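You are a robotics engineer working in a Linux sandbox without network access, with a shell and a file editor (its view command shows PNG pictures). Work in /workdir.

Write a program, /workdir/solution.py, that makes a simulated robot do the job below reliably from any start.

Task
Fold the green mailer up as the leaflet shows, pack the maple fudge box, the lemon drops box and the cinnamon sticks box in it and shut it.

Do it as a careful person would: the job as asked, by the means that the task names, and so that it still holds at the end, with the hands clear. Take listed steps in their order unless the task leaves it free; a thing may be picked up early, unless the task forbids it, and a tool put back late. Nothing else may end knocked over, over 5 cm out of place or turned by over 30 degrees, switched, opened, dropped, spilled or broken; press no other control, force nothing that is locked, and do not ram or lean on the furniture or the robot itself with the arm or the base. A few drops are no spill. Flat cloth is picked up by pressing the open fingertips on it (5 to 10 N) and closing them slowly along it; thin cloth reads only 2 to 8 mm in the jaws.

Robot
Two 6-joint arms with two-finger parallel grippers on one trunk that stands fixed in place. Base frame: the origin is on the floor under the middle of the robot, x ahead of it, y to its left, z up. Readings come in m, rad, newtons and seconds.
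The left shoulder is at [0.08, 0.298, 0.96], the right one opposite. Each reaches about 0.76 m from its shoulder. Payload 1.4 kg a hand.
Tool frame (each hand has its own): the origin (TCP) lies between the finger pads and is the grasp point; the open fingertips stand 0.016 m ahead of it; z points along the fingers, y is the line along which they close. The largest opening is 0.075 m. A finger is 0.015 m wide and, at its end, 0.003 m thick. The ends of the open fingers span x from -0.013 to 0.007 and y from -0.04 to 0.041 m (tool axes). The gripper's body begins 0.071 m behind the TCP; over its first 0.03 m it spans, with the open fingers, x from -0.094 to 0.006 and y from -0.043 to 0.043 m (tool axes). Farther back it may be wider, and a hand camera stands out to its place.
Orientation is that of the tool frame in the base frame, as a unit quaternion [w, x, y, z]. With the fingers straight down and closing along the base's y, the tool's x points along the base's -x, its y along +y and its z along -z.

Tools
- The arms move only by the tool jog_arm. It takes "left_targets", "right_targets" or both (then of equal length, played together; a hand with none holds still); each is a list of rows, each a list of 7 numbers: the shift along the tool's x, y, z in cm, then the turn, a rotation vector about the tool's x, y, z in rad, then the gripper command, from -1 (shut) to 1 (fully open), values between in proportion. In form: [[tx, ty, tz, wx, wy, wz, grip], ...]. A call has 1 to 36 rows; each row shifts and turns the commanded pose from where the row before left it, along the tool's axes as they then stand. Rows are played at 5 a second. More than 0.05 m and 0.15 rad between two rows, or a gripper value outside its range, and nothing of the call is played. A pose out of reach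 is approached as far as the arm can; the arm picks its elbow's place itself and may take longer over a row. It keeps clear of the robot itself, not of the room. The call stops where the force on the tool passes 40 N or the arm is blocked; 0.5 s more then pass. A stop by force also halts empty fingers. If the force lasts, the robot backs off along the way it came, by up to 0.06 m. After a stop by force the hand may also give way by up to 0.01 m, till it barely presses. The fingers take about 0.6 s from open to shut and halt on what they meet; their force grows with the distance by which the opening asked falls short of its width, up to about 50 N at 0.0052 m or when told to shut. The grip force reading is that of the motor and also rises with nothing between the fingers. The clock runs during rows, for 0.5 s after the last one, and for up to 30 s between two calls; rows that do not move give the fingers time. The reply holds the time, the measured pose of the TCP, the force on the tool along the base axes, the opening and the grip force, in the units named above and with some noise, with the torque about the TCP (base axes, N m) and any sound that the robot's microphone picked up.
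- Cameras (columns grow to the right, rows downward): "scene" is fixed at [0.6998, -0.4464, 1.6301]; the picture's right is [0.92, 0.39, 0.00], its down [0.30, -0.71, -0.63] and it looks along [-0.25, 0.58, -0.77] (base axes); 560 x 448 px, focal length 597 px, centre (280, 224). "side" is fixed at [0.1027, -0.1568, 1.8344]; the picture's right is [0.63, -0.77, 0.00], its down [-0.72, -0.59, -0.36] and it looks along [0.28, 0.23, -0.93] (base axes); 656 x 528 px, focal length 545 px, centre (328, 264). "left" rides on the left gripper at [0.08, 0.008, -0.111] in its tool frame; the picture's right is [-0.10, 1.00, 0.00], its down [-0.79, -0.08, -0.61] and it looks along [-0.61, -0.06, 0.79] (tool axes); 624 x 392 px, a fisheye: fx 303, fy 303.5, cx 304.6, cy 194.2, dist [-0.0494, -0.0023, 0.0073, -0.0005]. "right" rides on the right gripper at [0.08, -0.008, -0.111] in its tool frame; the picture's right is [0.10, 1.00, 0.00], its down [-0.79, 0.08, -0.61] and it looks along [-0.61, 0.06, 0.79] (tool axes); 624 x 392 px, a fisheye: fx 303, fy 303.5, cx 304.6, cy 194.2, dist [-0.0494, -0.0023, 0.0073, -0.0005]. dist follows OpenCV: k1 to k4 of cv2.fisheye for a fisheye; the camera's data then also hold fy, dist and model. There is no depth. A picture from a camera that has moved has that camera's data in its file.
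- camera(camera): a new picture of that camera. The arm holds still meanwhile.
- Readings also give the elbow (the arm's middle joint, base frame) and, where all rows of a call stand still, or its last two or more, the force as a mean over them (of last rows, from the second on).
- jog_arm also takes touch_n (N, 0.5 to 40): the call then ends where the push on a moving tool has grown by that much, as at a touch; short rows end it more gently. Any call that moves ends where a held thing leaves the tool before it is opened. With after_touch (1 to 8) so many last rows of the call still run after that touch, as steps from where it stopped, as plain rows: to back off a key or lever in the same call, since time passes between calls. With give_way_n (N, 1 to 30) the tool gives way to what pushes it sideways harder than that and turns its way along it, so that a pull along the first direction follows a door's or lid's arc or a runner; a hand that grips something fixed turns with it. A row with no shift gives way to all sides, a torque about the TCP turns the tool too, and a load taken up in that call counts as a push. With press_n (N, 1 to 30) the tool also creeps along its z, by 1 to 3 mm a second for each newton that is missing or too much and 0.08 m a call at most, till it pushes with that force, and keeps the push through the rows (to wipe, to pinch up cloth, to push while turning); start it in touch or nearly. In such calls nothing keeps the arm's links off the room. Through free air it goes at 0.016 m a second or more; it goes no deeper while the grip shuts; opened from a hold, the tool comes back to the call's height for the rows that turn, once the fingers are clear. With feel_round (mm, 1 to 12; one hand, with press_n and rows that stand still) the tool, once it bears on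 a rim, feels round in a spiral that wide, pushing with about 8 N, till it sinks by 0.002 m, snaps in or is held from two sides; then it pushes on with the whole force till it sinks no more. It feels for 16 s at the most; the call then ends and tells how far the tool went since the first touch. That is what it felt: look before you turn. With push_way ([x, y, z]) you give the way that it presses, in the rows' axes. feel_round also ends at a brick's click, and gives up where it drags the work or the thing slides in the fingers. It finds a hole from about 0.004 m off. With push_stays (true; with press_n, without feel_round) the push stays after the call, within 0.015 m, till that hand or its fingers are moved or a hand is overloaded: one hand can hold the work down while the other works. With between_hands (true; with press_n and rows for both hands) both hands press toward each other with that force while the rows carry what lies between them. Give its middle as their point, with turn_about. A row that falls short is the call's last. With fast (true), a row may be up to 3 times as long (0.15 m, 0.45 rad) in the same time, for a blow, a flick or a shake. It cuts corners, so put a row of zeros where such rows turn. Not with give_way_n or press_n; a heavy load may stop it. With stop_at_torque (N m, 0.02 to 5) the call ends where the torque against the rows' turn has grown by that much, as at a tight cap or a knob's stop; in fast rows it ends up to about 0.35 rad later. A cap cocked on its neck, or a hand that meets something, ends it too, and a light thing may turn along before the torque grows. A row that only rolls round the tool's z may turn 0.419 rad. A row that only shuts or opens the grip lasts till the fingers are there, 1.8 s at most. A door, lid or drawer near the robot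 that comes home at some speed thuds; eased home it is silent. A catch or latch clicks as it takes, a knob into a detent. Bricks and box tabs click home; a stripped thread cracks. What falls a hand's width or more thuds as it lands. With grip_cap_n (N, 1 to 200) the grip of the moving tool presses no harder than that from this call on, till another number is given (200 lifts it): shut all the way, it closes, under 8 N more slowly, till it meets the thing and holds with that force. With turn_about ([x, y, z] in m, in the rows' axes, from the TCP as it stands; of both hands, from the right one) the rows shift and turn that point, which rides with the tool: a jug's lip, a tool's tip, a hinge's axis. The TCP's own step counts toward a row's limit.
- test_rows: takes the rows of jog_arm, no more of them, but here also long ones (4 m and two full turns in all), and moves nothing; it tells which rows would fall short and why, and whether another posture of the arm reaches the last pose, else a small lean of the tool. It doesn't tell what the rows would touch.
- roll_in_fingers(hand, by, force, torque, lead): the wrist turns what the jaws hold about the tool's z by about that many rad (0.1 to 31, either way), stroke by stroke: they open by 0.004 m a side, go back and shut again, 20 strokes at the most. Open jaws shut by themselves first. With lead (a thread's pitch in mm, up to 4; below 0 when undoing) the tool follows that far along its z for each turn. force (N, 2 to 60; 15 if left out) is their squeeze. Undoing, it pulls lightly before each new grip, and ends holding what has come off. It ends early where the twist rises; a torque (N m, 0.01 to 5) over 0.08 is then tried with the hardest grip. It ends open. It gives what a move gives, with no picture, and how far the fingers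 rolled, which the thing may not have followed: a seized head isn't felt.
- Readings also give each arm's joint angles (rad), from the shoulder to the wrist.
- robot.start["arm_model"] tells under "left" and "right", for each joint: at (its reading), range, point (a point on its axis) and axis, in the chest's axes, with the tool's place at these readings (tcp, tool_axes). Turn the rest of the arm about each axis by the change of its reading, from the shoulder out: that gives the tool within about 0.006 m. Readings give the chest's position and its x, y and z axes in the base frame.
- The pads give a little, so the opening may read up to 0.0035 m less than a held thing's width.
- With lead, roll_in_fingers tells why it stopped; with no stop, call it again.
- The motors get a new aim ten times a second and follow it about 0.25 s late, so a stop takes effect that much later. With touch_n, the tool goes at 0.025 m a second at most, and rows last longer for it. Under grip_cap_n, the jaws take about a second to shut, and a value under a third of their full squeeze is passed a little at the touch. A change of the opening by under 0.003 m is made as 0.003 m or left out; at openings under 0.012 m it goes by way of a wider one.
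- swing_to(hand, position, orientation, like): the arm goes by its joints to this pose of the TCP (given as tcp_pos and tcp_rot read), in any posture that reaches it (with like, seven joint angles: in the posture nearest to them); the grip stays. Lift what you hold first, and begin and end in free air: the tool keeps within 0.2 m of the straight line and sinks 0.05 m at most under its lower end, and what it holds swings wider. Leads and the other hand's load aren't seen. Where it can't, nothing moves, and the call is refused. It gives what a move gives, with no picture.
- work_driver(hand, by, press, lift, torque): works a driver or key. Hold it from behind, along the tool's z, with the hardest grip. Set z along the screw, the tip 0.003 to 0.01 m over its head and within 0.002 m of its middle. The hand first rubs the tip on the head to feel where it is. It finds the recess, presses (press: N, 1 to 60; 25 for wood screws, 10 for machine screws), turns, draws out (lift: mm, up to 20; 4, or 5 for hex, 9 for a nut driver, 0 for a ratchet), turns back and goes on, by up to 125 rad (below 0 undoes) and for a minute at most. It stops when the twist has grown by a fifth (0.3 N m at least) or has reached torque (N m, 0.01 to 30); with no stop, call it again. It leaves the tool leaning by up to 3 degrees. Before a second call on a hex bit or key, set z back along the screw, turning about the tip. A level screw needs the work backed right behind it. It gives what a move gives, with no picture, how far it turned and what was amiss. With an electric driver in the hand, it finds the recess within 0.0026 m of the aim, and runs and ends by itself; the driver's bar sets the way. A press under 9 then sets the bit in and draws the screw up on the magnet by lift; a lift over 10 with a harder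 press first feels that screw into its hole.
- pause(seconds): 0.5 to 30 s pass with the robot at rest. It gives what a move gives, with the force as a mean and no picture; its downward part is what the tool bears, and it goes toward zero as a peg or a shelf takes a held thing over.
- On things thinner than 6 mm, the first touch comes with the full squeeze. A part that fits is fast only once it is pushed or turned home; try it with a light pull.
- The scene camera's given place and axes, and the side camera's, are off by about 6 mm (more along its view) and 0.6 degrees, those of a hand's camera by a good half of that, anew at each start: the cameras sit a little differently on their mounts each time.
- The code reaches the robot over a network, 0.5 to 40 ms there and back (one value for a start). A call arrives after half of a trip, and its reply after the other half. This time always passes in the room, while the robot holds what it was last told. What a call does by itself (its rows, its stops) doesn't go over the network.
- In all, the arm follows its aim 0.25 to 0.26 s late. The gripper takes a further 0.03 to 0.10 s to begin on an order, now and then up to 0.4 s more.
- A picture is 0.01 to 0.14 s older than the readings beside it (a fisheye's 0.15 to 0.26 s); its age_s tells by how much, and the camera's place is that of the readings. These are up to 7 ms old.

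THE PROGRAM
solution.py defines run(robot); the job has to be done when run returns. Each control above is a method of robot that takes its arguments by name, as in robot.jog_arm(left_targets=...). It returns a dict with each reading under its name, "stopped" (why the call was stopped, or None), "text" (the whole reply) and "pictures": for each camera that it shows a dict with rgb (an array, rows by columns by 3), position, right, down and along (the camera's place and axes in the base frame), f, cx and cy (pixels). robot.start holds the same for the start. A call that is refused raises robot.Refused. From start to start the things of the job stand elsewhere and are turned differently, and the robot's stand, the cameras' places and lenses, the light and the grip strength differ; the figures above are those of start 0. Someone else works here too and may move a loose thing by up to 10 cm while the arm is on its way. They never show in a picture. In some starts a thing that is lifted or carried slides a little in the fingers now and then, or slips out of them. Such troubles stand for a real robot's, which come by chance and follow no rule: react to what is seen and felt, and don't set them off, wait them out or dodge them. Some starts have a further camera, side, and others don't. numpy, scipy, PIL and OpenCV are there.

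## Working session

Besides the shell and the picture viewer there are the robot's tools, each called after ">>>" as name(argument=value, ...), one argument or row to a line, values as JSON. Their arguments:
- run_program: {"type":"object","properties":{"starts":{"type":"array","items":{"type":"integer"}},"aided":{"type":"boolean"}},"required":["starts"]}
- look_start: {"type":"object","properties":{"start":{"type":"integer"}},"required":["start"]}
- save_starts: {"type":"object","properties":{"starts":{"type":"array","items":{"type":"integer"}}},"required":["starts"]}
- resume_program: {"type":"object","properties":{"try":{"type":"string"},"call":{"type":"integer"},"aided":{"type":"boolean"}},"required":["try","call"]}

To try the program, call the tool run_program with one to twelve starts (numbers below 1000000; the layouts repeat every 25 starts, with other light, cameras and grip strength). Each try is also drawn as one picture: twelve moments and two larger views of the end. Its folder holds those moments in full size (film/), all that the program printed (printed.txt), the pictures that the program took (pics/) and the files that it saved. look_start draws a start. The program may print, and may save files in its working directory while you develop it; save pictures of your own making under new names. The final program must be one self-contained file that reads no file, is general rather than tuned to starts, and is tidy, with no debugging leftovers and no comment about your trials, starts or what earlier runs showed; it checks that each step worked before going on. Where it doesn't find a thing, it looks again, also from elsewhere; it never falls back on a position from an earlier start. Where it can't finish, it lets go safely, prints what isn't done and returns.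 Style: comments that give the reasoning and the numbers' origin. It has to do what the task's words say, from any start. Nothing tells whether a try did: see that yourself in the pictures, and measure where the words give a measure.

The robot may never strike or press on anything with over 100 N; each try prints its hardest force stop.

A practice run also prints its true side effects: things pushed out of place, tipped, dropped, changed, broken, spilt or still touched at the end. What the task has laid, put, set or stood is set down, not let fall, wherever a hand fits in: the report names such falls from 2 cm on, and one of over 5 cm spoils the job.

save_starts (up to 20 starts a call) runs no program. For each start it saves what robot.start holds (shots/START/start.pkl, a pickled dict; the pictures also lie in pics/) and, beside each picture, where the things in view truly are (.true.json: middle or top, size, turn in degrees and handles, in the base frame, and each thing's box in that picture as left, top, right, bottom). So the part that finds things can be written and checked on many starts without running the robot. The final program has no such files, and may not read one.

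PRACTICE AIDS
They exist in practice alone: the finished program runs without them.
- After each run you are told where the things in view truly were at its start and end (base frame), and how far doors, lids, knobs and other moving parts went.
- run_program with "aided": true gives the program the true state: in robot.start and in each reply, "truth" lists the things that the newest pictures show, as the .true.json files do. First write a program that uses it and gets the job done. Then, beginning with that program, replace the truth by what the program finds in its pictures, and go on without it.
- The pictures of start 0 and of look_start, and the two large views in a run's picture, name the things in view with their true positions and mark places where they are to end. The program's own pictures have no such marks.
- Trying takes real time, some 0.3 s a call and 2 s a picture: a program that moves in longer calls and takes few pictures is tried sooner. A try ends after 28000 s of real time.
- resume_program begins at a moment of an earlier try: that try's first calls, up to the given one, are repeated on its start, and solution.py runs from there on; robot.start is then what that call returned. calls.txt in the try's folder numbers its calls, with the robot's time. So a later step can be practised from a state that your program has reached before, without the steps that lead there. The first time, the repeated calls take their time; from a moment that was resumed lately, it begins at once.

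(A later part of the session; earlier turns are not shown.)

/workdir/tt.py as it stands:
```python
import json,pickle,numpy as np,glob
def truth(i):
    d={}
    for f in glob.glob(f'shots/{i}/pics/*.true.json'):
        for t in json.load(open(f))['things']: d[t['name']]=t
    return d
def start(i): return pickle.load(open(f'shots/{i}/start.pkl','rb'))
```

```bash
cd /workdir; cat > cam.py <<'E'
import numpy as np,cv2
def project(p,P):
    P=np.asarray(P,float)-p['position']
    x,y,z=P@p['right'],P@p['down'],P@p['along']
    if p.get('model')=='fisheye':
        r=np.hypot(x,y); th=np.arctan2(r,z); k=p['dist']
        td=th*(1+k[0]*th**2+k[1]*th**4+k[2]*th**6+k[3]*th**8)
        s=td/np.maximum(r,1e-9)
        return np.stack([p['cx']+p['f']*x*s,p['cy']+p['fy']*y*s],-1)
    return np.stack([p['cx']+p['f']*x/z,p['cy']+p['f']*y/z],-1)
def ortho(p,c,yaw,xr,yr,res,z):
    xs=np.arange(xr[0],xr[1],res); ys=np.arange(yr[1],yr[0],-res)
    X,Y=np.meshgrid(xs,ys)
    P=np.stack([c[0]+X*np.cos(yaw)-Y*np.sin(yaw),c[1]+X*np.sin(yaw)+Y*np.cos(yaw),np.full_like(X,z)],-1)
    uv=project(p,P).astype(np.float32)
    return cv2.remap(p['rgb'],uv[...,0],uv[...,1],cv2.INTER_CUBIC)
E
python3 -c "
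from tt import *; from cam import *
for i,c in [(11,'scene')]:
    d=truth(i); s=start(i)
    a=np.array(d['green mailer right outer wall']['centre'])-np.array(d['green mailer left outer wall']['centre'])
    y=np.arctan2(a[1],a[0])
    im=ortho(s['pictures'][c],d['green mailer']['centre'],y,(-.28,.28),(-.17,.35),0.0004,0.753)
    for x in range(-250,251,50):
        cv2.line(im,(int((x+280)*2.5),0),(int((x+280)*2.5),15),(255,255,0)); cv2.putText(im,str(x),(int((x+280)*2.5),30),0,.5,(255,255,0))
    for x in range(-150,351,50):
        cv2.line(im,(0,int((350-x)*2.5)),(15,int((350-x)*2.5)),(255,255,0)); cv2.putText(im,str(x),(18,int((350-x)*2.5)),0,.5,(255,255,0))
    cv2.imwrite('v/o.png',im[...,::-1])
"
```

```text
(no output)
```

View /workdir/v/o.png

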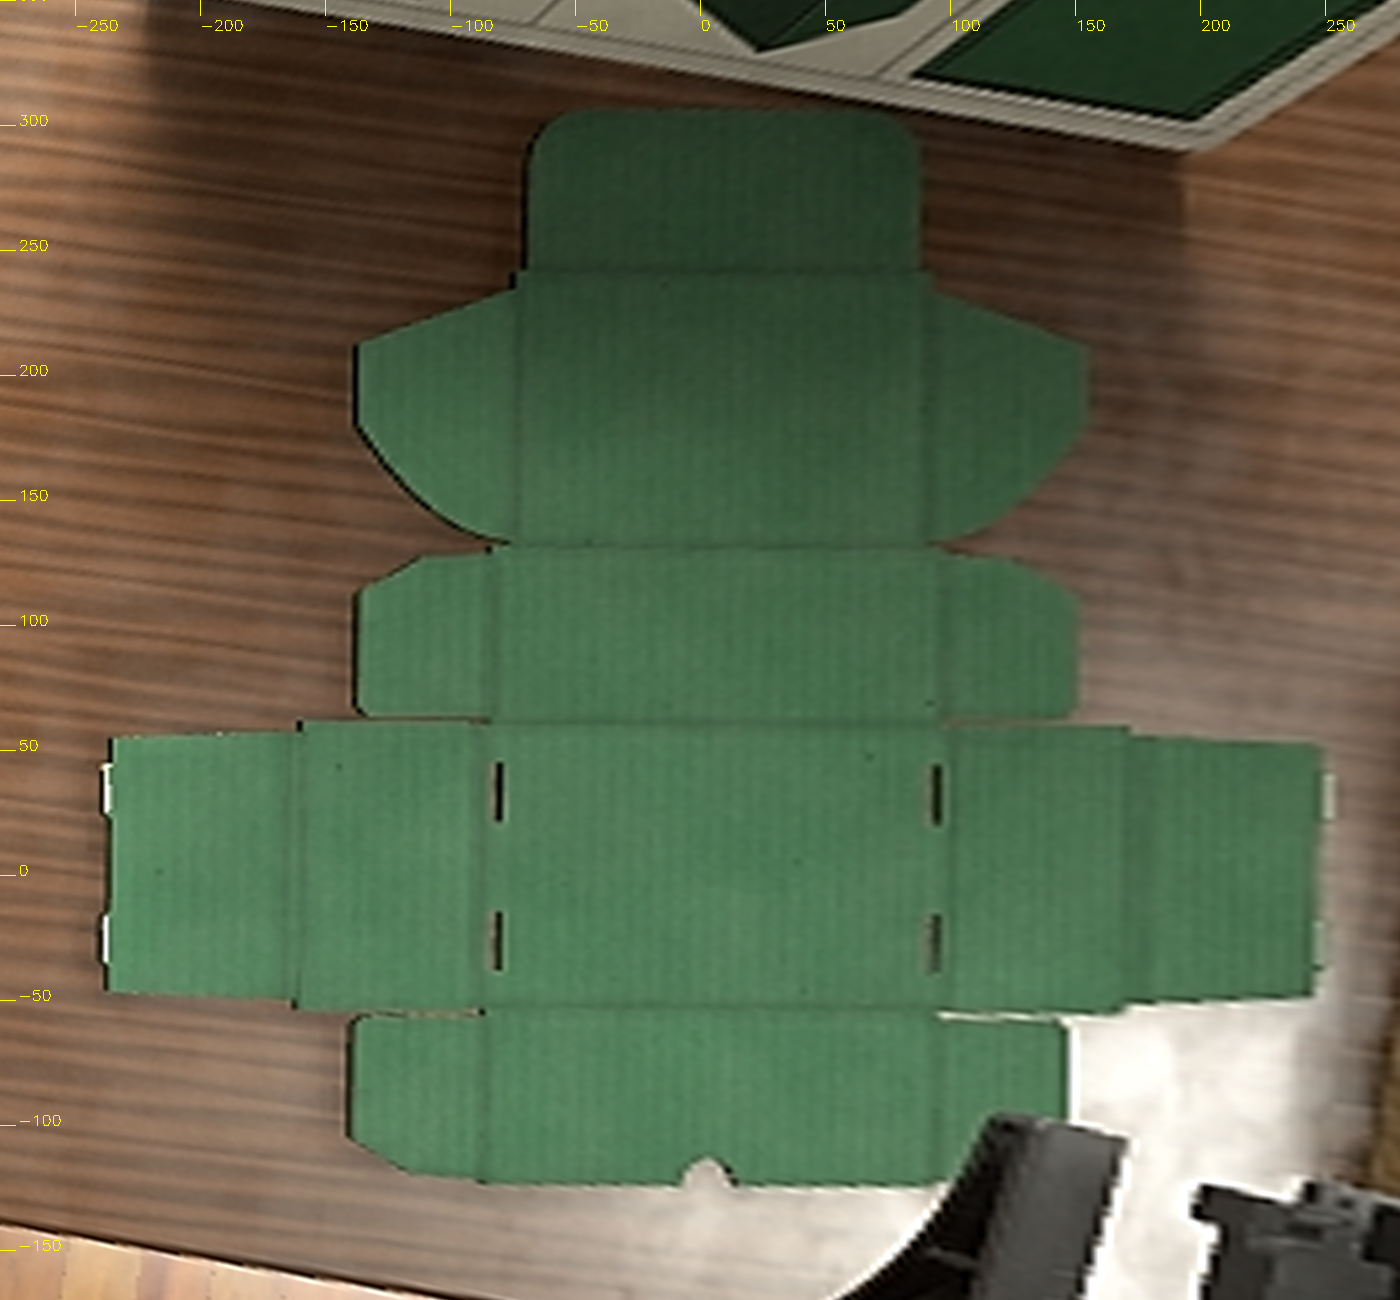

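```bash
cd /workdir; cat > solution.py <<'E'
import time, pickle, numpy as np
from scipy.spatial.transform import Rotation as Rot
def pose(r,h):
    q=r[h+'_tcp_rot']; return np.array(r[h+'_tcp_pos']), Rot.from_quat([q[1],q[2],q[3],q[0]])
def run(robot):
    print([a for a in dir(robot) if not a.startswith('_')])
    print(list(robot.start.keys()))
    def show(tag,r,t0):
        print(tag, round(time.time()-t0,2), r['clock'], r['left_tcp_pos'], r['left_tcp_rot'], r['left_contact_force'], r['left_grip_width'], r['stopped'], list(r['pictures']), 'truth' in r)
    for i in range(3):
        t0=time.time(); r=robot.jog_arm(left_targets=[[0,0,0,0,0,0,1]]*2); show('zero',r,t0)
    print(r['text']); print(list(r.keys()))
    for d in ([-5,0,0],[-5,0,0],[0,0,0],[0,0,0],[5,0,0],[5,0,0],[0,0,0],[0,0,5],[0,0,0],[0,0,-5],[0,0,0],[0,5,0],[0,-5,0],[0,0.2,0],[0,0.2,0],[0,0.2,0],[0,0.2,0],[0,0.2,0],[0,-0.2,0],[0,-0.2,0],[0,-0.2,0],[0,-0.2,0],[0,-0.2,0],[0,0,0.2],[0,0,0.2],[0,0,0.2],[0,0,0.2],[0,0,-0.2],[0,0,-0.2],[0,0,-0.2],[0,0,-0.2]):
        t0=time.time(); r=robot.jog_arm(left_targets=[d+[0,0,0,1]]); show(str(d),r,t0)
    t0=time.time(); r=robot.jog_arm(left_targets=[[0,0,0,0,0,0,1]]*30); show('long',r,t0)
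    t0=time.time(); r=robot.camera(camera='left'); show('cam',r,t0); print(r['text']); print(r.get('truth'))
    t0=time.time(); r=robot.test_rows(left_targets=[[-60,0,0,0,0,0,1]]); print(r)
    t0=time.time(); r=robot.pause(seconds=0.5); print(r, time.time()-t0)
E
```

```text
(no output)
```

>>> run_program(
  starts=[9],
  aided=true,
)

```text
start 9: the program crashed; ended at 32 s after 36 calls; force stops 0; side effects: none; picture: runs/003_start9/film.png
truly, at the start (base frame, m): green mailer middle [0.317, 0.04, 0.751], turned -82.0 degrees; maple fudge box middle [0.242, -0.38, 0.774], turned -90.0 degrees; green mailer inside top [0.321, 0.04, 0.753], turned -82.0 degrees; lemon drops box middle [0.33, -0.38, 0.774], turned -90.0 degrees; cinnamon sticks box middle [0.418, -0.38, 0.774], turned -90.0 degrees; green mailer front wall middle [0.226, 0.027, 0.751], turned to 0.0 degrees (shut 90.0, open 0.0); green mailer right front ear middle [0.244, -0.087, 0.751], turned to -0.0 degrees (shut 90.0, open 0.0); presents board middle [0.33, -0.38, 0.758], turned -90.0 degrees; green mailer right outer wall middle [0.335, -0.088, 0.751], turned to -0.0 degrees (shut 90.0, open 0.0); green mailer right wall top middle [0.341, -0.126, 0.751], turned to 0.0 degrees (shut 90.0, open 0.0); green mailer right back ear middle [0.423, -0.061, 0.751], turned to 0.0 degrees (shut 90.0, open 0.0); green mailer back wall middle [0.409, 0.053, 0.751], turned to -0.0 degrees (shut 90.0, open 0.0); green mailer right inner wall middle [0.346, -0.164, 0.751], turned to 0.0 degrees (shut 90.0, open 0.0); green mailer left front ear middle [0.211, 0.141, 0.751], turned to -0.0 degrees (shut 90.0, open 0.0); green mailer left outer wall middle [0.299, 0.168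, 0.751], turned to -0.0 degrees (shut 90.0, open 0.0); green mailer left back ear middle [0.391, 0.167, 0.751], turned to 0.0 degrees (shut 90.0, open 0.0)
truly, at the end (base frame, m): green mailer middle [0.317, 0.04, 0.751], turned -82.0 degrees; maple fudge box middle [0.242, -0.38, 0.774], turned -90.0 degrees; green mailer inside top [0.321, 0.04, 0.753], turned -82.0 degrees; lemon drops box middle [0.33, -0.38, 0.774], turned -90.0 degrees; cinnamon sticks box middle [0.418, -0.38, 0.774], turned -90.0 degrees; green mailer front wall middle [0.226, 0.027, 0.751], turned to 0.0 degrees (shut 90.0, open 0.0); green mailer right front ear middle [0.244, -0.087, 0.751], turned to -0.0 degrees (shut 90.0, open 0.0); presents board middle [0.33, -0.38, 0.758], turned -90.0 degrees; green mailer right outer wall middle [0.335, -0.088, 0.751], turned to -0.0 degrees (shut 90.0, open 0.0); green mailer right wall top middle [0.341, -0.126, 0.751], turned to 0.0 degrees (shut 90.0, open 0.0); green mailer left front ear middle [0.211, 0.141, 0.751], turned to -0.0 degrees (shut 90.0, open 0.0); green mailer right inner wall middle [0.346, -0.164, 0.751], turned to 0.0 degrees (shut 90.0, open 0.0); green mailer back wall middle [0.409, 0.053, 0.751], turned to -0.0 degrees (shut 90.0, open 0.0); green mailer right back ear middle [0.423, -0.061, 0.751], turned to 0.0 degrees (shut 90.0, open 0.0); green mailer left outer wall middle [0.299, 0.168, 0.751], turned to -0.0 degrees (shut 90.0, open 0.0); green mailer left wall top middle [0.294, 0.206, 0.751], turned to 0.0 degrees (shut 90.0, open 0.0)
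truly, parts that move: green mailer front wall turns from 90 (shut) to 0 (open) degrees: 0 at the start, 0 to 0 on the way, 0 at the end; green mailer right front ear turns from 90 (shut) to 0 (open) degrees: -0 at the start, -0 to -0 on the way, -0 at the end; green mailer right outer wall turns from 90 (shut) to 0 (open) degrees: -0 at the start, -0 to -0 on the way, -0 at the end; green mailer right wall top turns from 90 (shut) to 0 (open) degrees: 0 at the start, 0 to 0 on the way, 0 at the end; green mailer right back ear turns from 90 (shut) to 0 (open) degrees: 0 at the start, 0 to 0 on the way, 0 at the end; green mailer back wall turns from 90 (shut) to 0 (open) degrees: -0 at the start, -0 to -0 on the way, -0 at the end; green mailer right inner wall turns from 90 (shut) to 0 (open) degrees: 0 at the start, 0 to 0 on the way, 0 at the end; green mailer left front ear turns from 90 (shut) to 0 (open) degrees: -0 at the start, -0 to -0 on the way, -0 at the end
.0, -0.008] [0.2, -1.1, 0.0] 0.0749 None [] True
[0, 0.2, 0] 0.71 16.1 [0.2287, -0.0173, 0.9612] [0.006, 0.013, 1.0, -0.006] [2.7, -4.6, 1.3] 0.0749 None [] True
[0, -0.2, 0] 0.33 16.8 [0.2284, -0.0169, 0.9608] [0.005, 0.013, 1.0, -0.005] [1.8, -1.8, 0.8] 0.0749 None [] True
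[0, -0.2, 0] 0.34 17.6 [0.2283, -0.0169, 0.9607] [0.005, 0.013, 1.0, -0.005] [-2.0, 1.8, -1.4] 0.0749 None [] True
[0, -0.2, 0] 0.37 18.3 [0.228, -0.0171, 0.9606] [0.005, 0.013, 1.0, -0.004] [-3.6, 4.3, -1.7] 0.0749 None [] True
[0, -0.2, 0] 0.35 19.0 [0.2277, -0.0179, 0.9615] [0.006, 0.013, 1.0, -0.005] [-3.3, 5.7, -3.9] 0.0749 None [] True
[0, -0.2, 0] 0.33 19.8 [0.2284, -0.0197, 0.9638] [0.008, 0.014, 1.0, -0.009] [-3.7, 6.5, -3.3] 0.0749 None [] True
[0, 0, 0.2] 0.3 20.5 [0.2287, -0.02, 0.9638] [0.008, 0.014, 1.0, -0.009] [-2.8, 4.8, -1.5] 0.0749 None [] True
[0, 0, 0.2] 0.68 21.2 [0.2284, -0.0203, 0.9637] [0.009, 0.014, 1.0, -0.01] [-1.8, 3.1, -0.1] 0.0749 None [] True
[0, 0, 0.2] 0.37 21.9 [0.2284, -0.0204, 0.9632] [0.008, 0.014, 1.0, -0.009] [-1.1, 2.0, 0.1] 0.0749 None [] True
[0, 0, 0.2] 0.4 22.7 [0.2295, -0.022, 0.9629] [0.01, 0.014, 1.0, -0.011] [0.0, 0.4, 1.6] 0.0749 None [] True
[0, 0, -0.2] 0.46 23.4 [0.23, -0.0221, 0.9628] [0.01, 0.014, 1.0, -0.012] [-1.0, 1.7, 0.9] 0.0749 None [] True
[0, 0, -0.2] 0.38 24.2 [0.2299, -0.0218, 0.9628] [0.01, 0.014, 1.0, -0.012] [-1.7, 2.6, -0.2] 0.0749 None [] True
[0, 0, -0.2] 0.37 24.9 [0.2299, -0.0216, 0.9629] [0.01, 0.013, 1.0, -0.011] [-2.7, 3.5, -1.3] 0.0749 None [] True
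[0, 0, -0.2] 0.32 25.6 [0.2286, -0.0207, 0.9633] [0.008, 0.014, 1.0, -0.009] [-2.7, 5.4, -3.0] 0.0749 None [] True
long 2.54 32.1 [0.2289, -0.021, 0.9636] [0.008, 0.014, 1.0, -0.01] [-3.0, 5.2, -2.2] 0.0749 None [] True
Traceback (most recent call last):
  File "solution.py", line 16, in run
    t0=time.time(); r=robot.camera(camera='left'); show('cam',r,t0); print(r['text']); print(r.get('truth'))
                                                   ~~~~^^^^^^^^^^^^
  File "solution.py", line 9, in show
    print(tag, round(time.time()-t0,2), r['clock'], r['left_tcp_pos'], r['left_tcp_rot'], r['left_contact_force'], r['left_grip_width'], r['stopped'], list(r['pictures']), 'truth' in r)
                                        ~^^^^^^^^^
KeyError: 'clock'
```

```bash
cd /workdir; ls -R runs/003_start9 | head -40; head -50 runs/003_start9/printed.txt | cut -c1-400; head -5 runs/003_start9/calls.txt
```

```text
runs/003_start9:
calls.txt
film
film.png
pics
printed.txt
solution.py

runs/003_start9/film:
00_0s.png
01_5s.png
02_5s.png
03_10s.png
04_15s.png
05_15s.png
06_20s.png
07_20s.png
08_26s.png
09_32s.png
10_32s.png
11_32s.png

runs/003_start9/pics:
000_left.json
000_left.png
000_right.json
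000_right.png
000_scene.json
000_scene.png
000_side.json
000_side.png
042_left.json
042_left.png
['Refused', 'start']
['stopped', 'text', 'clock', 'left_tcp_pos', 'left_tcp_rot', 'left_contact_force', 'left_torque', 'left_grip_width', 'left_grip_force', 'left_joint angles', 'left_elbow', 'right_tcp_pos', 'right_tcp_rot', 'right_contact_force', 'right_torque', 'right_grip_width', 'right_grip_force', 'right_joint angles', 'right_elbow', 'chest position', 'chest axes', 'truth', 'pictures', 'arm_model']
zero 0.55 1.0 [0.2706, -0.0234, 0.9636] [0.003, 0.009, 1.0, -0.002] [-0.4, -0.4, -0.3] 0.0749 None [] True
zero 0.42 1.9 [0.2706, -0.0234, 0.9636] [0.003, 0.009, 1.0, -0.002] [-1.1, 1.0, 0.0] 0.0749 None [] True
zero 0.45 2.8 [0.2706, -0.0234, 0.9636] [0.003, 0.009, 1.0, -0.002] [0.3, 0.2, -0.7] 0.0749 None [] True
clock: 2.8
left_tcp_pos: [0.2706, -0.0234, 0.9636]
left_tcp_rot: [0.003, 0.009, 1.0, -0.002]
left_contact_force: [0.3, 0.2, -0.7]
left_mean force: [0.08, 0.22, -0.11]
left_torque: [-0.02, 0.02, 0.02]
left_grip_width: 0.0749
left_grip_force: 0.0
left_joint angles: [0.908, 0.555, 0.0, 1.178, 1.401, 1.574, 0.89]
left_elbow: [0.1581, 0.1751, 1.184]
right_tcp_pos: [0.3294, -0.3758, 0.9851]
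right_tcp_rot: [0.002, -0.01, 1.0, 0.004]
right_contact_force: [0.2, 0.3, -0.1]
right_mean force: [-0.33, 0.43, -0.14]
right_torque: [0.0, -0.01, 0.01]
right_grip_width: 0.0749
right_grip_force: 0.0
right_joint angles: [-0.237, 0.188, 0.0, 1.597, 1.354, 1.564, -0.26]
right_elbow: [0.1281, -0.316, 1.2189]
left joints allow a turn about the tool's z of: [3.142, -1.047]
chest position: [0.0001, -0.0, 0.9599]
chest axes: [[1.0, 0.0, 0.0], [0.0, 1.0, 0.0], [0.0, 0.0, 1.0]]
['stopped', 'text', 'clock', 'left_tcp_pos', 'left_tcp_rot', 'left_contact_force', 'left_mean force', 'left_torque', 'left_grip_width', 'left_grip_force', 'left_joint angles', 'left_elbow', 'right_tcp_pos', 'right_tcp_rot', 'right_contact_force', 'right_mean force', 'right_torque', 'right_grip_width', 'right_grip_force', 'right_joint angles', 'right_elbow', "left joints allow a turn about the tool
[-5, 0, 0] 0.41 3.6 [0.3239, -0.0299, 0.9671] [0.018, -0.004, 1.0, -0.016] [-3.5, 3.9, -1.6] 0.0749 None [] True
[-5, 0, 0] 0.35 4.3 [0.3274, -0.0265, 0.9672] [0.011, 0.005, 1.0, -0.007] [-7.1, 6.9, -4.5] 0.0749 None [] True
[0, 0, 0] 0.31 5.0 [0.3271, -0.0259, 0.968] [0.009, 0.006, 1.0, -0.006] [-8.0, 7.5, -4.1] 0.0749 None [] True
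[0, 0, 0] 0.5 5.8 [0.3271, -0.0259, 0.9681] [0.009, 0.006, 1.0, -0.006] [-7.6, 7.5, -4.4] 0.0749 None [] True
[5, 0, 0] 0.36 6.5 [0.2779, -0.0176, 0.9507] [-0.016, 0.02, 0.999, 0.022] [4.8, -5.9, 1.7] 0.0749 None [] True
[5, 0, 0] 0.59 7.2 [0.2308, -0.0188, 0.9551] [-0.008, 0.022, 1.0, 0.013] [3.0, -5.3, 2.1] 0.0749 None [] True
[0, 0, 0] 0.32 8.0 [0.2309, -0.0226, 0.9545] [-0.003, 0.015, 1.0, 0.007] [5.3, -5.6, 1.3] 0.0749 None [] True
[0, 0, 5] 0.39 8.7 [0.226, -0.0159, 0.9132] [-0.008, 0.015, 1.0, 0.014] [2.0, -1.9, 0.7] 0.0749 None [] True
[0, 0, 0] 0.32 9.4 [0.231, -0.0231, 0.912] [0.003, 0.015, 1.0, -0.001] [3.0, -3.4, 1.0] 0.0749 None [] True
[0, 0, -5] 0.4 10.2 [0.2342, -0.0278, 0.9488] [0.006, 0.015, 1.0, -0.006] [1.4, -1.4, -0.9] 0.0749 None [] True
[0, 0, 0] 0.58 10.9 [0.2298, -0.0212, 0.9504] [-0.003, 0.015, 1.0, 0.008] [-1.2, 0.5, -1.2] 0.0749 None [] True
[0, 5, 0] 0.44 11.7 [0.2294, 0.0266, 0.9609] [-0.001, 0.0, 1.0, 0.004] [3.5, -3.9, 2.3] 0.0749 None [] True
[0, -5, 0] 0.5 12.4 [0.2295, -0.0202, 0.9623] [0.01, 0.019, 1.0, -0.013] [-3.1, 4.0, -2.0] 0.0749 None [] True
[0, 0.2, 0] 0.44 13.2 [0.2279, -0.0188, 0.9619] [0.007, 0.014, 1.0, -0.007] [-1.9, 2.9, -0.7] 0.0749 None [] True
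[0, 0.2, 0] 0.41 13.9 [0.2285, -0.0185, 0.9617] [0.007, 0.013, 1.0, -0.007] [-1.6, 2.7, -0.5] 0.0749 None [] True
[0, 0.2, 0] 0.4 14.6 [0.2288, -0.0184, 0.9618] [0.007, 0.013, 1.0, -0.008] [-0.7, -1.0, -0.8] 0.0749 None [] True
[0, 0.2, 0] 0.39 15.4 [0.2289, -0.0182, 0.9619] [0.007, 0.013, 1.0, -0.008] [0.2, -1.1, 0.0] 0.0749 None [] True
[0, 0.2, 0] 0.71 16.1 [0.2287, -0.0173, 0.9612] [0.006, 0.013, 1.0, -0.006] [2.7, -4.6, 1.3] 0.0749 None [] True
[0, -0.2, 0] 0.33 16.8 [0.2284, -0.0169, 0.9608] [0.005, 0.013, 1.0, -0.005] [1.8, -1.8, 0.8] 0.0749 None [] True
[0, -0.2, 0] 0.34 17.6 [0.2283, -0.0169, 0.9607] [0.005, 0.013, 1.0, -0.005] [-2.0, 1.8, -1.4] 0.0749 None [] True
[0, -0.2, 0] 0.37 18.3 [0.228, -0.0171, 0.9606] [0.005, 0.013, 1.0, -0.004] [-3.6, 4.3, -1.7] 0.0749 None [] True
[0, -0.2, 0] 0.35 19.0 [0.2277, -0.0179, 0.9615] [0.006, 0.013, 1.0, -0.005] [-3.3, 5.7, -3.9] 0.0749 None [] True
1 1.0 s jog_arm
2 1.9 s jog_arm
3 2.8 s jog_arm
4 3.6 s jog_arm
5 4.3 s jog_arm
```

```bash
cd /workdir; mkdir -p src; cat > src/x_base.py <<'E'
import time, pickle, numpy as np, cv2
from scipy.spatial.transform import Rotation as Rot
np.set_printoptions(precision=4, suppress=True, linewidth=200)
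def rv(v): return Rot.from_rotvec(v).as_matrix()
def vr(R): return Rot.from_matrix(R).as_rotvec()
def unit(v): v=np.asarray(v,float); return v/np.linalg.norm(v)
def quat2R(q): return Rot.from_quat([q[1],q[2],q[3],q[0]]).as_matrix()
J6=[0,1,3,4,5,6]
class Kin:
    def __init__(s,m,chest):
        s.at=np.array(m['at'])[J6]; s.rng=np.array(m['range'])[J6]
        s.pt=np.array(m['point'])[J6]+chest; s.ax=np.array([unit(m['axis'][i]) for i in J6])
        s.p0=np.array(m['tcp'])+chest; s.R0=Rot.from_matrix(np.array(m['tool_axes']).T).as_matrix()
    def fk(s,q,full=False):
        R=np.eye(3); t=np.zeros(3); P=[];A=[]
        for i in range(6):
            P.append(R@s.pt[i]+t); A.append(R@s.ax[i])
            Ri=cv2.Rodrigues(s.ax[i]*(q[i]-s.at[i]))[0]
            t=t+R@(s.pt[i]-Ri@s.pt[i]); R=R@Ri
        p=R@s.p0+t; R=R@s.R0
        if not full: return p,R
        P=np.array(P);A=np.array(A)
        return p,R,np.vstack([np.cross(A,p-P).T,A.T]),P
    def ik(s,p,R,q,n=40):
        q=np.array(q,float)
        for _ in range(n):
            p1,R1,J,_=s.fk(q,True)
            e=np.r_[p-p1,0.2*cv2.Rodrigues(R@R1.T)[0].ravel()]
            if np.linalg.norm(e)<1e-5: break
            J[3:]*=0.2
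            d=np.linalg.solve(J.T@J+1e-5*np.eye(6),J.T@e)
            q=np.clip(q+d*min(1,0.5/np.abs(d).max()),s.rng[:,0],s.rng[:,1])
        return q,np.linalg.norm(e)
def down(yaw):
    c,s=np.cos(yaw),np.sin(yaw)
    return np.array([[-c,-s,0],[-s,c,0],[0,0,-1.]])
class Bot:
    def __init__(s,robot):
        s.r=robot; s.last=robot.start; s.log=[]
        am=robot.start.get('arm_model')
        s.kin={h:Kin(am[h],np.array(robot.start['chest position'])) for h in ('left','right')}
        s.cmd={h:s.pose(h) for h in ('left','right')}
        s.grip={h:1.0 for h in ('left','right')}
    def pose(s,h): return np.array(s.last[h+'_tcp_pos']),quat2R(s.last[h+'_tcp_rot'])
    def q(s,h): return np.array(s.last[h+'_joint angles'])[J6]
    def rows(s,h,path):
        p,R=s.cmd[h]; out=[]
        for p1,R1,g in path:
            out.append([*map(float,R.T@(p1-p)*100),*map(float,vr(R.T@R1)),float(g)]); p,R=p1,R1
        return out
    def play(s,paths,**kw):
        n=max(len(v) for v in paths.values())
        paths={h:v+[v[-1]]*(n-len(v)) for h,v in paths.items()}
        for i in range(0,n,36):
            r=s.r.jog_arm(**{h+'_targets':s.rows(h,v[i:i+36]) for h,v in paths.items()},**kw)
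            s.last=r
            for h,v in paths.items():
                e=v[i:i+36][-1]; s.cmd[h]=(e[0],e[1]); s.grip[h]=e[2]
            s.log.append(dict(paths={h:v[i:i+36] for h,v in paths.items()},kw=kw,r={k:v for k,v in r.items() if k!='pictures'}))
            if r['stopped']: print('STOP',r['stopped']); break
        return r
    def line(s,h,p,R=None,g=None,step=0.04,rstep=0.14,frm=None):
        p0,R0=frm or s.cmd[h]; R=R0 if R is None else R; g=s.grip[h] if g is None else g
        p=np.array(p,float); w=vr(R0.T@R)
        n=int(max(1,np.ceil(np.linalg.norm(p-p0)/step),np.ceil(np.linalg.norm(w)/rstep)))
        return [(p0+(p-p0)*k/n,R0@rv(w*k/n),g) for k in range(1,n+1)]
    def go(s,h,p,R=None,g=None,step=0.04,hold=0,**kw):
        v=s.line(h,p,R,g,step); return s.play({h:v+[v[-1]]*hold},**kw)
    def pic(s,c,name=None):
        r=s.r.camera(camera=c); p=r['pictures'][c]
        s.log.append(dict(pic=p,cam=c,name=name,truth=r.get('truth'),r=s.last))
        return p
    def save(s): pickle.dump(s.log,open('log.pkl','wb'))
E
cat > src/e1.py <<'E'
def run(robot):
    b=Bot(robot)
    try:
        rng=np.random.default_rng(0)
        print(robot.test_rows(left_targets=[[-60,0,0,0,0,0,1]])['text'])
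        # friction identification
        c={'left':np.array([0.36,0.2,0.88]),'right':np.array([0.36,-0.2,0.9])}
        b.play({h:b.line(h,c[h],down(0)) for h in c})
        for k in range(50):
            P={}
            for h in c:
                for _ in range(100):
                    sc=1 if k%2==0 else 0.25
                    p0,R0=(c[h],down(0)) if k%2==0 else b.cmd[h]
                    p=p0+rng.uniform(-1,1,3)*[0.1,0.08,0.04]*sc; R=rv(rng.uniform(-1,1,3)*[0.4,0.4,0.5]*sc)@R0
                    q,e=b.kin[h].ik(p,R,b.q(h))
                    if e<1e-4 and np.all(q>b.kin[h].rng[:,0]+0.2) and np.all(q<b.kin[h].rng[:,1]-0.2) and p[2]>0.85: break
                P[h]=b.line(h,p,R,step=0.03 if k%2==0 else 0.008,rstep=0.1 if k%2==0 else 0.03); P[h]+=[P[h][-1]]*(2 if k<30 else 0)
            b.play(P)
        # gripper photos
        b.play({'left':b.line('left',[0.33,0.06,0.86],down(0)),'right':b.line('right',[0.33,-0.17,0.86],down(np.pi/2-0.1))})
        for yaw,g in ((0,1),(-np.pi/2,1),(-np.pi/2,-1),(-np.pi*0.8,-1)):
            b.go('left',[0.33,0.06,0.86],down(yaw),g,hold=4)
            b.pic('right'); b.pic('left')
    finally: b.save()
E
cat src/x_base.py src/e1.py > solution.py
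```

```text
(no output)
```

>>> run_program(
  starts=[9],
  aided=true,
)

```text
start 9: the program ran to its end; ended at 112 s after 65 calls; force stops 0; side effects: none; picture: runs/004_start9/film.png
truly, at the start (base frame, m): green mailer middle [0.317, 0.04, 0.751], turned -82.0 degrees; maple fudge box middle [0.242, -0.38, 0.774], turned -90.0 degrees; green mailer inside top [0.321, 0.04, 0.753], turned -82.0 degrees; lemon drops box middle [0.33, -0.38, 0.774], turned -90.0 degrees; cinnamon sticks box middle [0.418, -0.38, 0.774], turned -90.0 degrees; green mailer front wall middle [0.226, 0.027, 0.751], turned to 0.0 degrees (shut 90.0, open 0.0); green mailer right front ear middle [0.244, -0.087, 0.751], turned to -0.0 degrees (shut 90.0, open 0.0); presents board middle [0.33, -0.38, 0.758], turned -90.0 degrees; green mailer right outer wall middle [0.335, -0.088, 0.751], turned to -0.0 degrees (shut 90.0, open 0.0); green mailer right wall top middle [0.341, -0.126, 0.751], turned to 0.0 degrees (shut 90.0, open 0.0); green mailer right back ear middle [0.423, -0.061, 0.751], turned to 0.0 degrees (shut 90.0, open 0.0); green mailer back wall middle [0.409, 0.053, 0.751], turned to -0.0 degrees (shut 90.0, open 0.0); green mailer right inner wall middle [0.346, -0.164, 0.751], turned to 0.0 degrees (shut 90.0, open 0.0); green mailer left front ear middle [0.211, 0.141, 0.751], turned to -0.0 degrees (shut 90.0, open 0.0); green mailer left outer wall middle [0.299, 0.168, 0.751], turned to -0.0 degrees (shut 90.0, open 0.0); green mailer left back ear middle [0.391, 0.167, 0.751], turned to 0.0 degrees (shut 90.0, open 0.0)
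truly, at the end (base frame, m): green mailer middle [0.317, 0.04, 0.751], turned -82.0 degrees; maple fudge box middle [0.242, -0.38, 0.774], turned -90.0 degrees; green mailer inside top [0.321, 0.04, 0.753], turned -82.0 degrees; lemon drops box middle [0.33, -0.38, 0.774], turned -90.0 degrees; cinnamon sticks box middle [0.418, -0.38, 0.774], turned -90.0 degrees; green mailer right inner wall middle [0.346, -0.164, 0.751], turned to 0.0 degrees (shut 90.0, open 0.0); green mailer right wall top middle [0.341, -0.126, 0.751], turned to 0.0 degrees (shut 90.0, open 0.0); green mailer back wall middle [0.409, 0.053, 0.751], turned to -0.0 degrees (shut 90.0, open 0.0); green mailer right outer wall middle [0.335, -0.088, 0.751], turned to -0.0 degrees (shut 90.0, open 0.0); green mailer left outer wall middle [0.299, 0.168, 0.751], turned to -0.0 degrees (shut 90.0, open 0.0); green mailer front wall middle [0.226, 0.027, 0.751], turned to 0.0 degrees (shut 90.0, open 0.0); green mailer left back ear middle [0.391, 0.167, 0.751], turned to 0.0 degrees (shut 90.0, open 0.0); green mailer right front ear middle [0.244, -0.087, 0.751], turned to -0.0 degrees (shut 90.0, open 0.0); green mailer right back ear middle [0.423, -0.061, 0.751], turned to 0.0 degrees (shut 90.0, open 0.0); green mailer left front ear middle [0.211, 0.141, 0.751], turned to -0.0 degrees (shut 90.0, open 0.0); green mailer left wall top middle [0.294, 0.206, 0.751], turned to 0.0 degrees (shut 90.0, open 0.0)
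truly, parts that move: green mailer front wall turns from 90 (shut) to 0 (open) degrees: 0 at the start, 0 to 0 on the way, 0 at the end; green mailer right front ear turns from 90 (shut) to 0 (open) degrees: -0 at the start, -0 to -0 on the way, -0 at the end; green mailer right outer wall turns from 90 (shut) to 0 (open) degrees: -0 at the start, -0 to -0 on the way, -0 at the end; green mailer right wall top turns from 90 (shut) to 0 (open) degrees: 0 at the start, 0 to 0 on the way, 0 at the end; green mailer right back ear turns from 90 (shut) to 0 (open) degrees: 0 at the start, 0 to 0 on the way, 0 at the end; green mailer back wall turns from 90 (shut) to 0 (open) degrees: -0 at the start, -0 to -0 on the way, -0 at the end; green mailer right inner wall turns from 90 (shut) to 0 (open) degrees: 0 at the start, 0 to 0 on the way, 0 at the end; green mailer left front ear turns from 90 (shut) to 0 (open) degrees: -0 at the start, -0 to -0 on the way, -0 at the end
left hand would fall short: row 1 (row 1: joint 4 at its end (1 is at the shoulder); short by 0.541 m and 0.0 rad; no clear posture reaches the last pose from here)
```

```bash
cd /workdir; cat > an1.py <<'E'
import sys; sys.path.insert(0,'src')
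from x_base import *; from tt import *
L=pickle.load(open('runs/004_start9/log.pkl','rb')); s=start(9)
for h in ('left','right'):
    K=Kin(s['arm_model'][h],np.array(s['chest position'])); prev=None
    D=[];M=[]
    for l in L:
        if 'paths' not in l or h not in l['paths']: continue
        q=np.array(l['r'][h+'_joint angles'])[J6]; p,R,g=l['paths'][h][-1]
        qc,e=K.ik(p,R,q); pf,Rf,J,_=K.fk(q,True)
        tau=J.T@np.r_[l['r'][h+'_contact_force'],l['r'][h+'_torque']]
        if prev is not None and h=='left' and len(D)<44 and len(D)>18: print(np.round((qc-prev)*1000).astype(int),np.round((q-qc)*1000).astype(int),np.round(tau,2),np.round((l['r'][h+'_tcp_pos']-p)*1000,1),np.round((pf-l['r'][h+'_tcp_pos'])*1000,1))
        if prev is not None: D.append(np.r_[qc-prev,q-qc,tau])
        prev=qc
    D=np.array(D)[:50]
    for j in range(6):
        m=np.abs(D[:,j])>0.05
        a=np.linalg.lstsq(np.c_[np.sign(D[m,j]),np.ones(m.sum())],D[m,6+j],rcond=None)[0]
        k=np.polyfit(D[:,6+j],D[:,12+j],1)
        print(h,j,a,np.std(D[m,6+j]-a[0]*np.sign(D[m,j])-a[1]),'k',k,np.std(D[:,12+j]-np.polyval(k,D[:,6+j])))
ims=[l['pic']['rgb'][...,::-1] for l in L if 'pic' in l]
cv2.imwrite('v/g.png',cv2.resize(np.vstack([np.hstack(ims[0:4:2]),np.hstack(ims[4:8:2])])[::-1,::-1],None,fx=1.5,fy=1.5))
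E
python3 an1.py
```

```text
[-85 -47  24  24 -80  -9] [  7  34 -28  -2  11  -4] [ 0.53 -0.28 -2.24 -1.75 -0.18  0.15] [ 6.6 -1.9 -3.7] [ 0.   0.  -0.3]
[ -25   59 -128   87 -320 -736] [  7 -18  20 -17  10  13] [ 0.77  0.98  2.43  1.52 -0.25  0.18] [-1.8 -1.3  1.3] [-0.1 -0.  -0. ]
[   5 -112  141  -94   44  -51] [  2  30 -22  16  -8  15] [-0.16 -0.34 -1.63 -1.09 -0.   -0.  ] [ 0.1 -2.9 -4.9] [0.2 0.2 0.1]
[ 596  191 -173  590  549 1483] [ -8 -16  21 -17 -14 -22] [-0.27  0.3   1.74  1.31  0.08 -0.29] [-1.6  1.6 -0.3] [-0.2  0.4  0.1]
[-30  18  13 -24  30   5] [  8 -15   8   6 -17  -9] [ 0.37  0.31  1.12  0.81 -0.36 -0.16] [-5.4 -2.2  3.1] [-0.2  0.3 -0.2]
[-685   44  -98  180 -697 -975] [  3 -11  10 -13  15  11] [ 0.37  0.43  1.95  1.26  0.19 -0.03] [ 0.1  1.  -0.9] [ 0.1  0.2 -0.1]
[-55  46 -71  52 -11 -48] [  9 -14   9  -9  15  12] [ 0.6   0.1   1.71  1.36 -0.06  0.04] [-1.  -0.4  0.6] [0.5 0.1 0. ]
[ 401 -576  511 -535  433 -128] [ -9  23 -22  15 -15  11] [-0.22 -0.47 -1.58 -0.99  0.12  0.02] [ 1.7 -1.8 -0.4] [-0.   0.3  0.1]
[  -9 -155  107   -5  -19  -62] [ -1  21 -19   6   3  10] [ 0.18 -0.61 -1.94 -1.14 -0.1   0.08] [ 3.  -0.8  0.6] [ 0.2 -0.2 -0.1]
[-268  605 -545  232 -220  670] [  7 -13  13  -8  15 -14] [ 0.58  0.64  1.8   1.13 -0.06 -0.17] [-2.   0.8  0.4] [ 0.1  0.1 -0.2]
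[ 36 -18  56  43  74 156] [ -8   3 -28  -4 -10 -15] [-0.49 -0.55 -1.1  -0.65  0.15 -0.05] [ 8.9 -0.4  4.2] [ 0.7 -0.   0.4]
[-123 -212  269 -340 -207 -631] [  8  22 -19  19  26  35] [ 0.1  -0.34 -1.67 -1.19 -0.13  0.16] [-0.3 -0.1 -2.6] [0.3 0.3 0.1]
[  31   92 -162  147   47  -37] [-10 -16  21 -22 -14   8] [ 0.1   0.83  2.15  1.24  0.05 -0.03] [-0.   0.7  0.3] [ 0.  -0.  -0.3]
[320  14  31 133 507 208] [-10 -16  -8 -15 -25 -26] [-0.45 -0.52  0.04  0.48  0.24 -0.19] [ 5.8 -3.2  3.7] [0.1 0.3 0.1]
[ 51 -36  37   7 -81 -77] [-12  18 -18 -11  15  11] [ 0.16 -0.39 -1.63 -1.16  0.01  0.1 ] [ 8.1  1.6 -1.4] [ 0.4 -0.   0.2]
[ 57 -17 -15  94 -33 -89] [-11  30  -4 -11  12   6] [-0.18  0.09 -0.55 -0.64  0.17  0.06] [ 2.7  3.1 -6.5] [ 0.6 -0.1  0.1]
[  -9 -106  148  -93  -44  -46] [ -4  28 -21  20  18  15] [-0.17 -0.34 -1.4  -0.89  0.22  0.02] [2.2 2.1 0.1] [-0.2  0.4 -0.4]
[-278 -296  225 -312 -129  276] [  7  25 -26  26  18 -29] [ 0.37 -0.59 -1.84 -1.11 -0.24  0.09] [0.4 2.3 0.7] [0.1 0.1 0. ]
[ 53 -44  66 -85  61 -32] [-10  20 -23  18 -17   7] [-0.37 -0.45 -1.65 -1.09  0.18  0.08] [ 1.1 -1.1  1.1] [ 0.5 -0.   0.2]
[ 114  773 -778  610 -165 -300] [ -6 -17  18 -38  15  23] [0.14 0.56 1.84 1.24 0.03 0.04] [ 5.   1.3 -1.7] [0.4 0.  0.2]
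[  34   33 -103    0   23    6] [ -4 -16   9  -5  -6   6] [ 0.1   0.61  2.41  1.81 -0.04  0.05] [-0.5  0.2  3.2] [ 0.2 -0.  -0.2]
[-357   23   54  -80 -158  -33] [  1 -20 -10   7  18  10] [-0.17 -0.51 -0.23  0.22  0.06  0.02] [3.2 2.4 7.8] [ 0.2 -0.3 -0.1]
[ 70 -22  43  10  64  26] [ -5  -1 -18  -3 -12 -15] [-0.08 -0.33 -0.74 -0.46 -0.08 -0.  ] [ 6.7 -0.7  3.1] [-0.   0.2 -0.3]
[ 136 -283  395 -196  185  -76] [ -5  24 -18  13 -13  14] [-0.11 -0.1  -1.39 -1.14 -0.03  0.07] [ 0.8 -1.6 -1.6] [-0.3 -0.2 -0.3]
[ 81 -21   7   1  77   3] [ -8  22 -13   7 -10   5] [ 0.16 -0.6  -1.96 -1.18 -0.13  0.03] [ 0.6 -0.4 -2.7] [0.  0.  0.1]
left 0 [-0.0072 -0.0008] 0.002506918108150321 k [30.7099  0.0798] 0.2846804412037292
left 1 [-0.0203  0.0041] 0.004820888190011973 k [-22.8202   0.1091] 0.3769353695001299
left 2 [-0.0175 -0.0011] 0.006103590688474138 k [97.8955  0.4099] 0.5483147562441858
left 3 [-0.0145  0.0002] 0.007661447238949842 k [-38.5808   0.1095] 1.120652292917324
left 4 [-0.015  -0.0006] 0.004614747882633214 k [0.18   0.0048] 0.16275512029981595
left 5 [-0.0151 -0.0012] 0.0059235235334655365 k [ 4.4616 -0.007 ] 0.08815211740932688
right 0 [-0.0067 -0.0015] 0.002934132409577017 k [27.1843 -0.0457] 0.35309638740708466
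right 1 [-0.0215  0.0042] 0.004892701780764246 k [-27.1826   0.2532] 0.3387267656854946
right 2 [-0.018   0.0009] 0.006580869473154081 k [97.4131  0.0848] 0.6276413863371254
right 3 [-0.0166  0.0024] 0.005087099159424646 k [-45.7888   0.2325] 1.060334651669029
right 4 [-0.0184  0.0008] 0.005450081363293374 k [0.9159 0.0206] 0.15447795505559572
right 5 [-0.0176  0.0001] 0.007246543230031367 k [ 3.6066 -0.012 ] 0.09764160104033369
```

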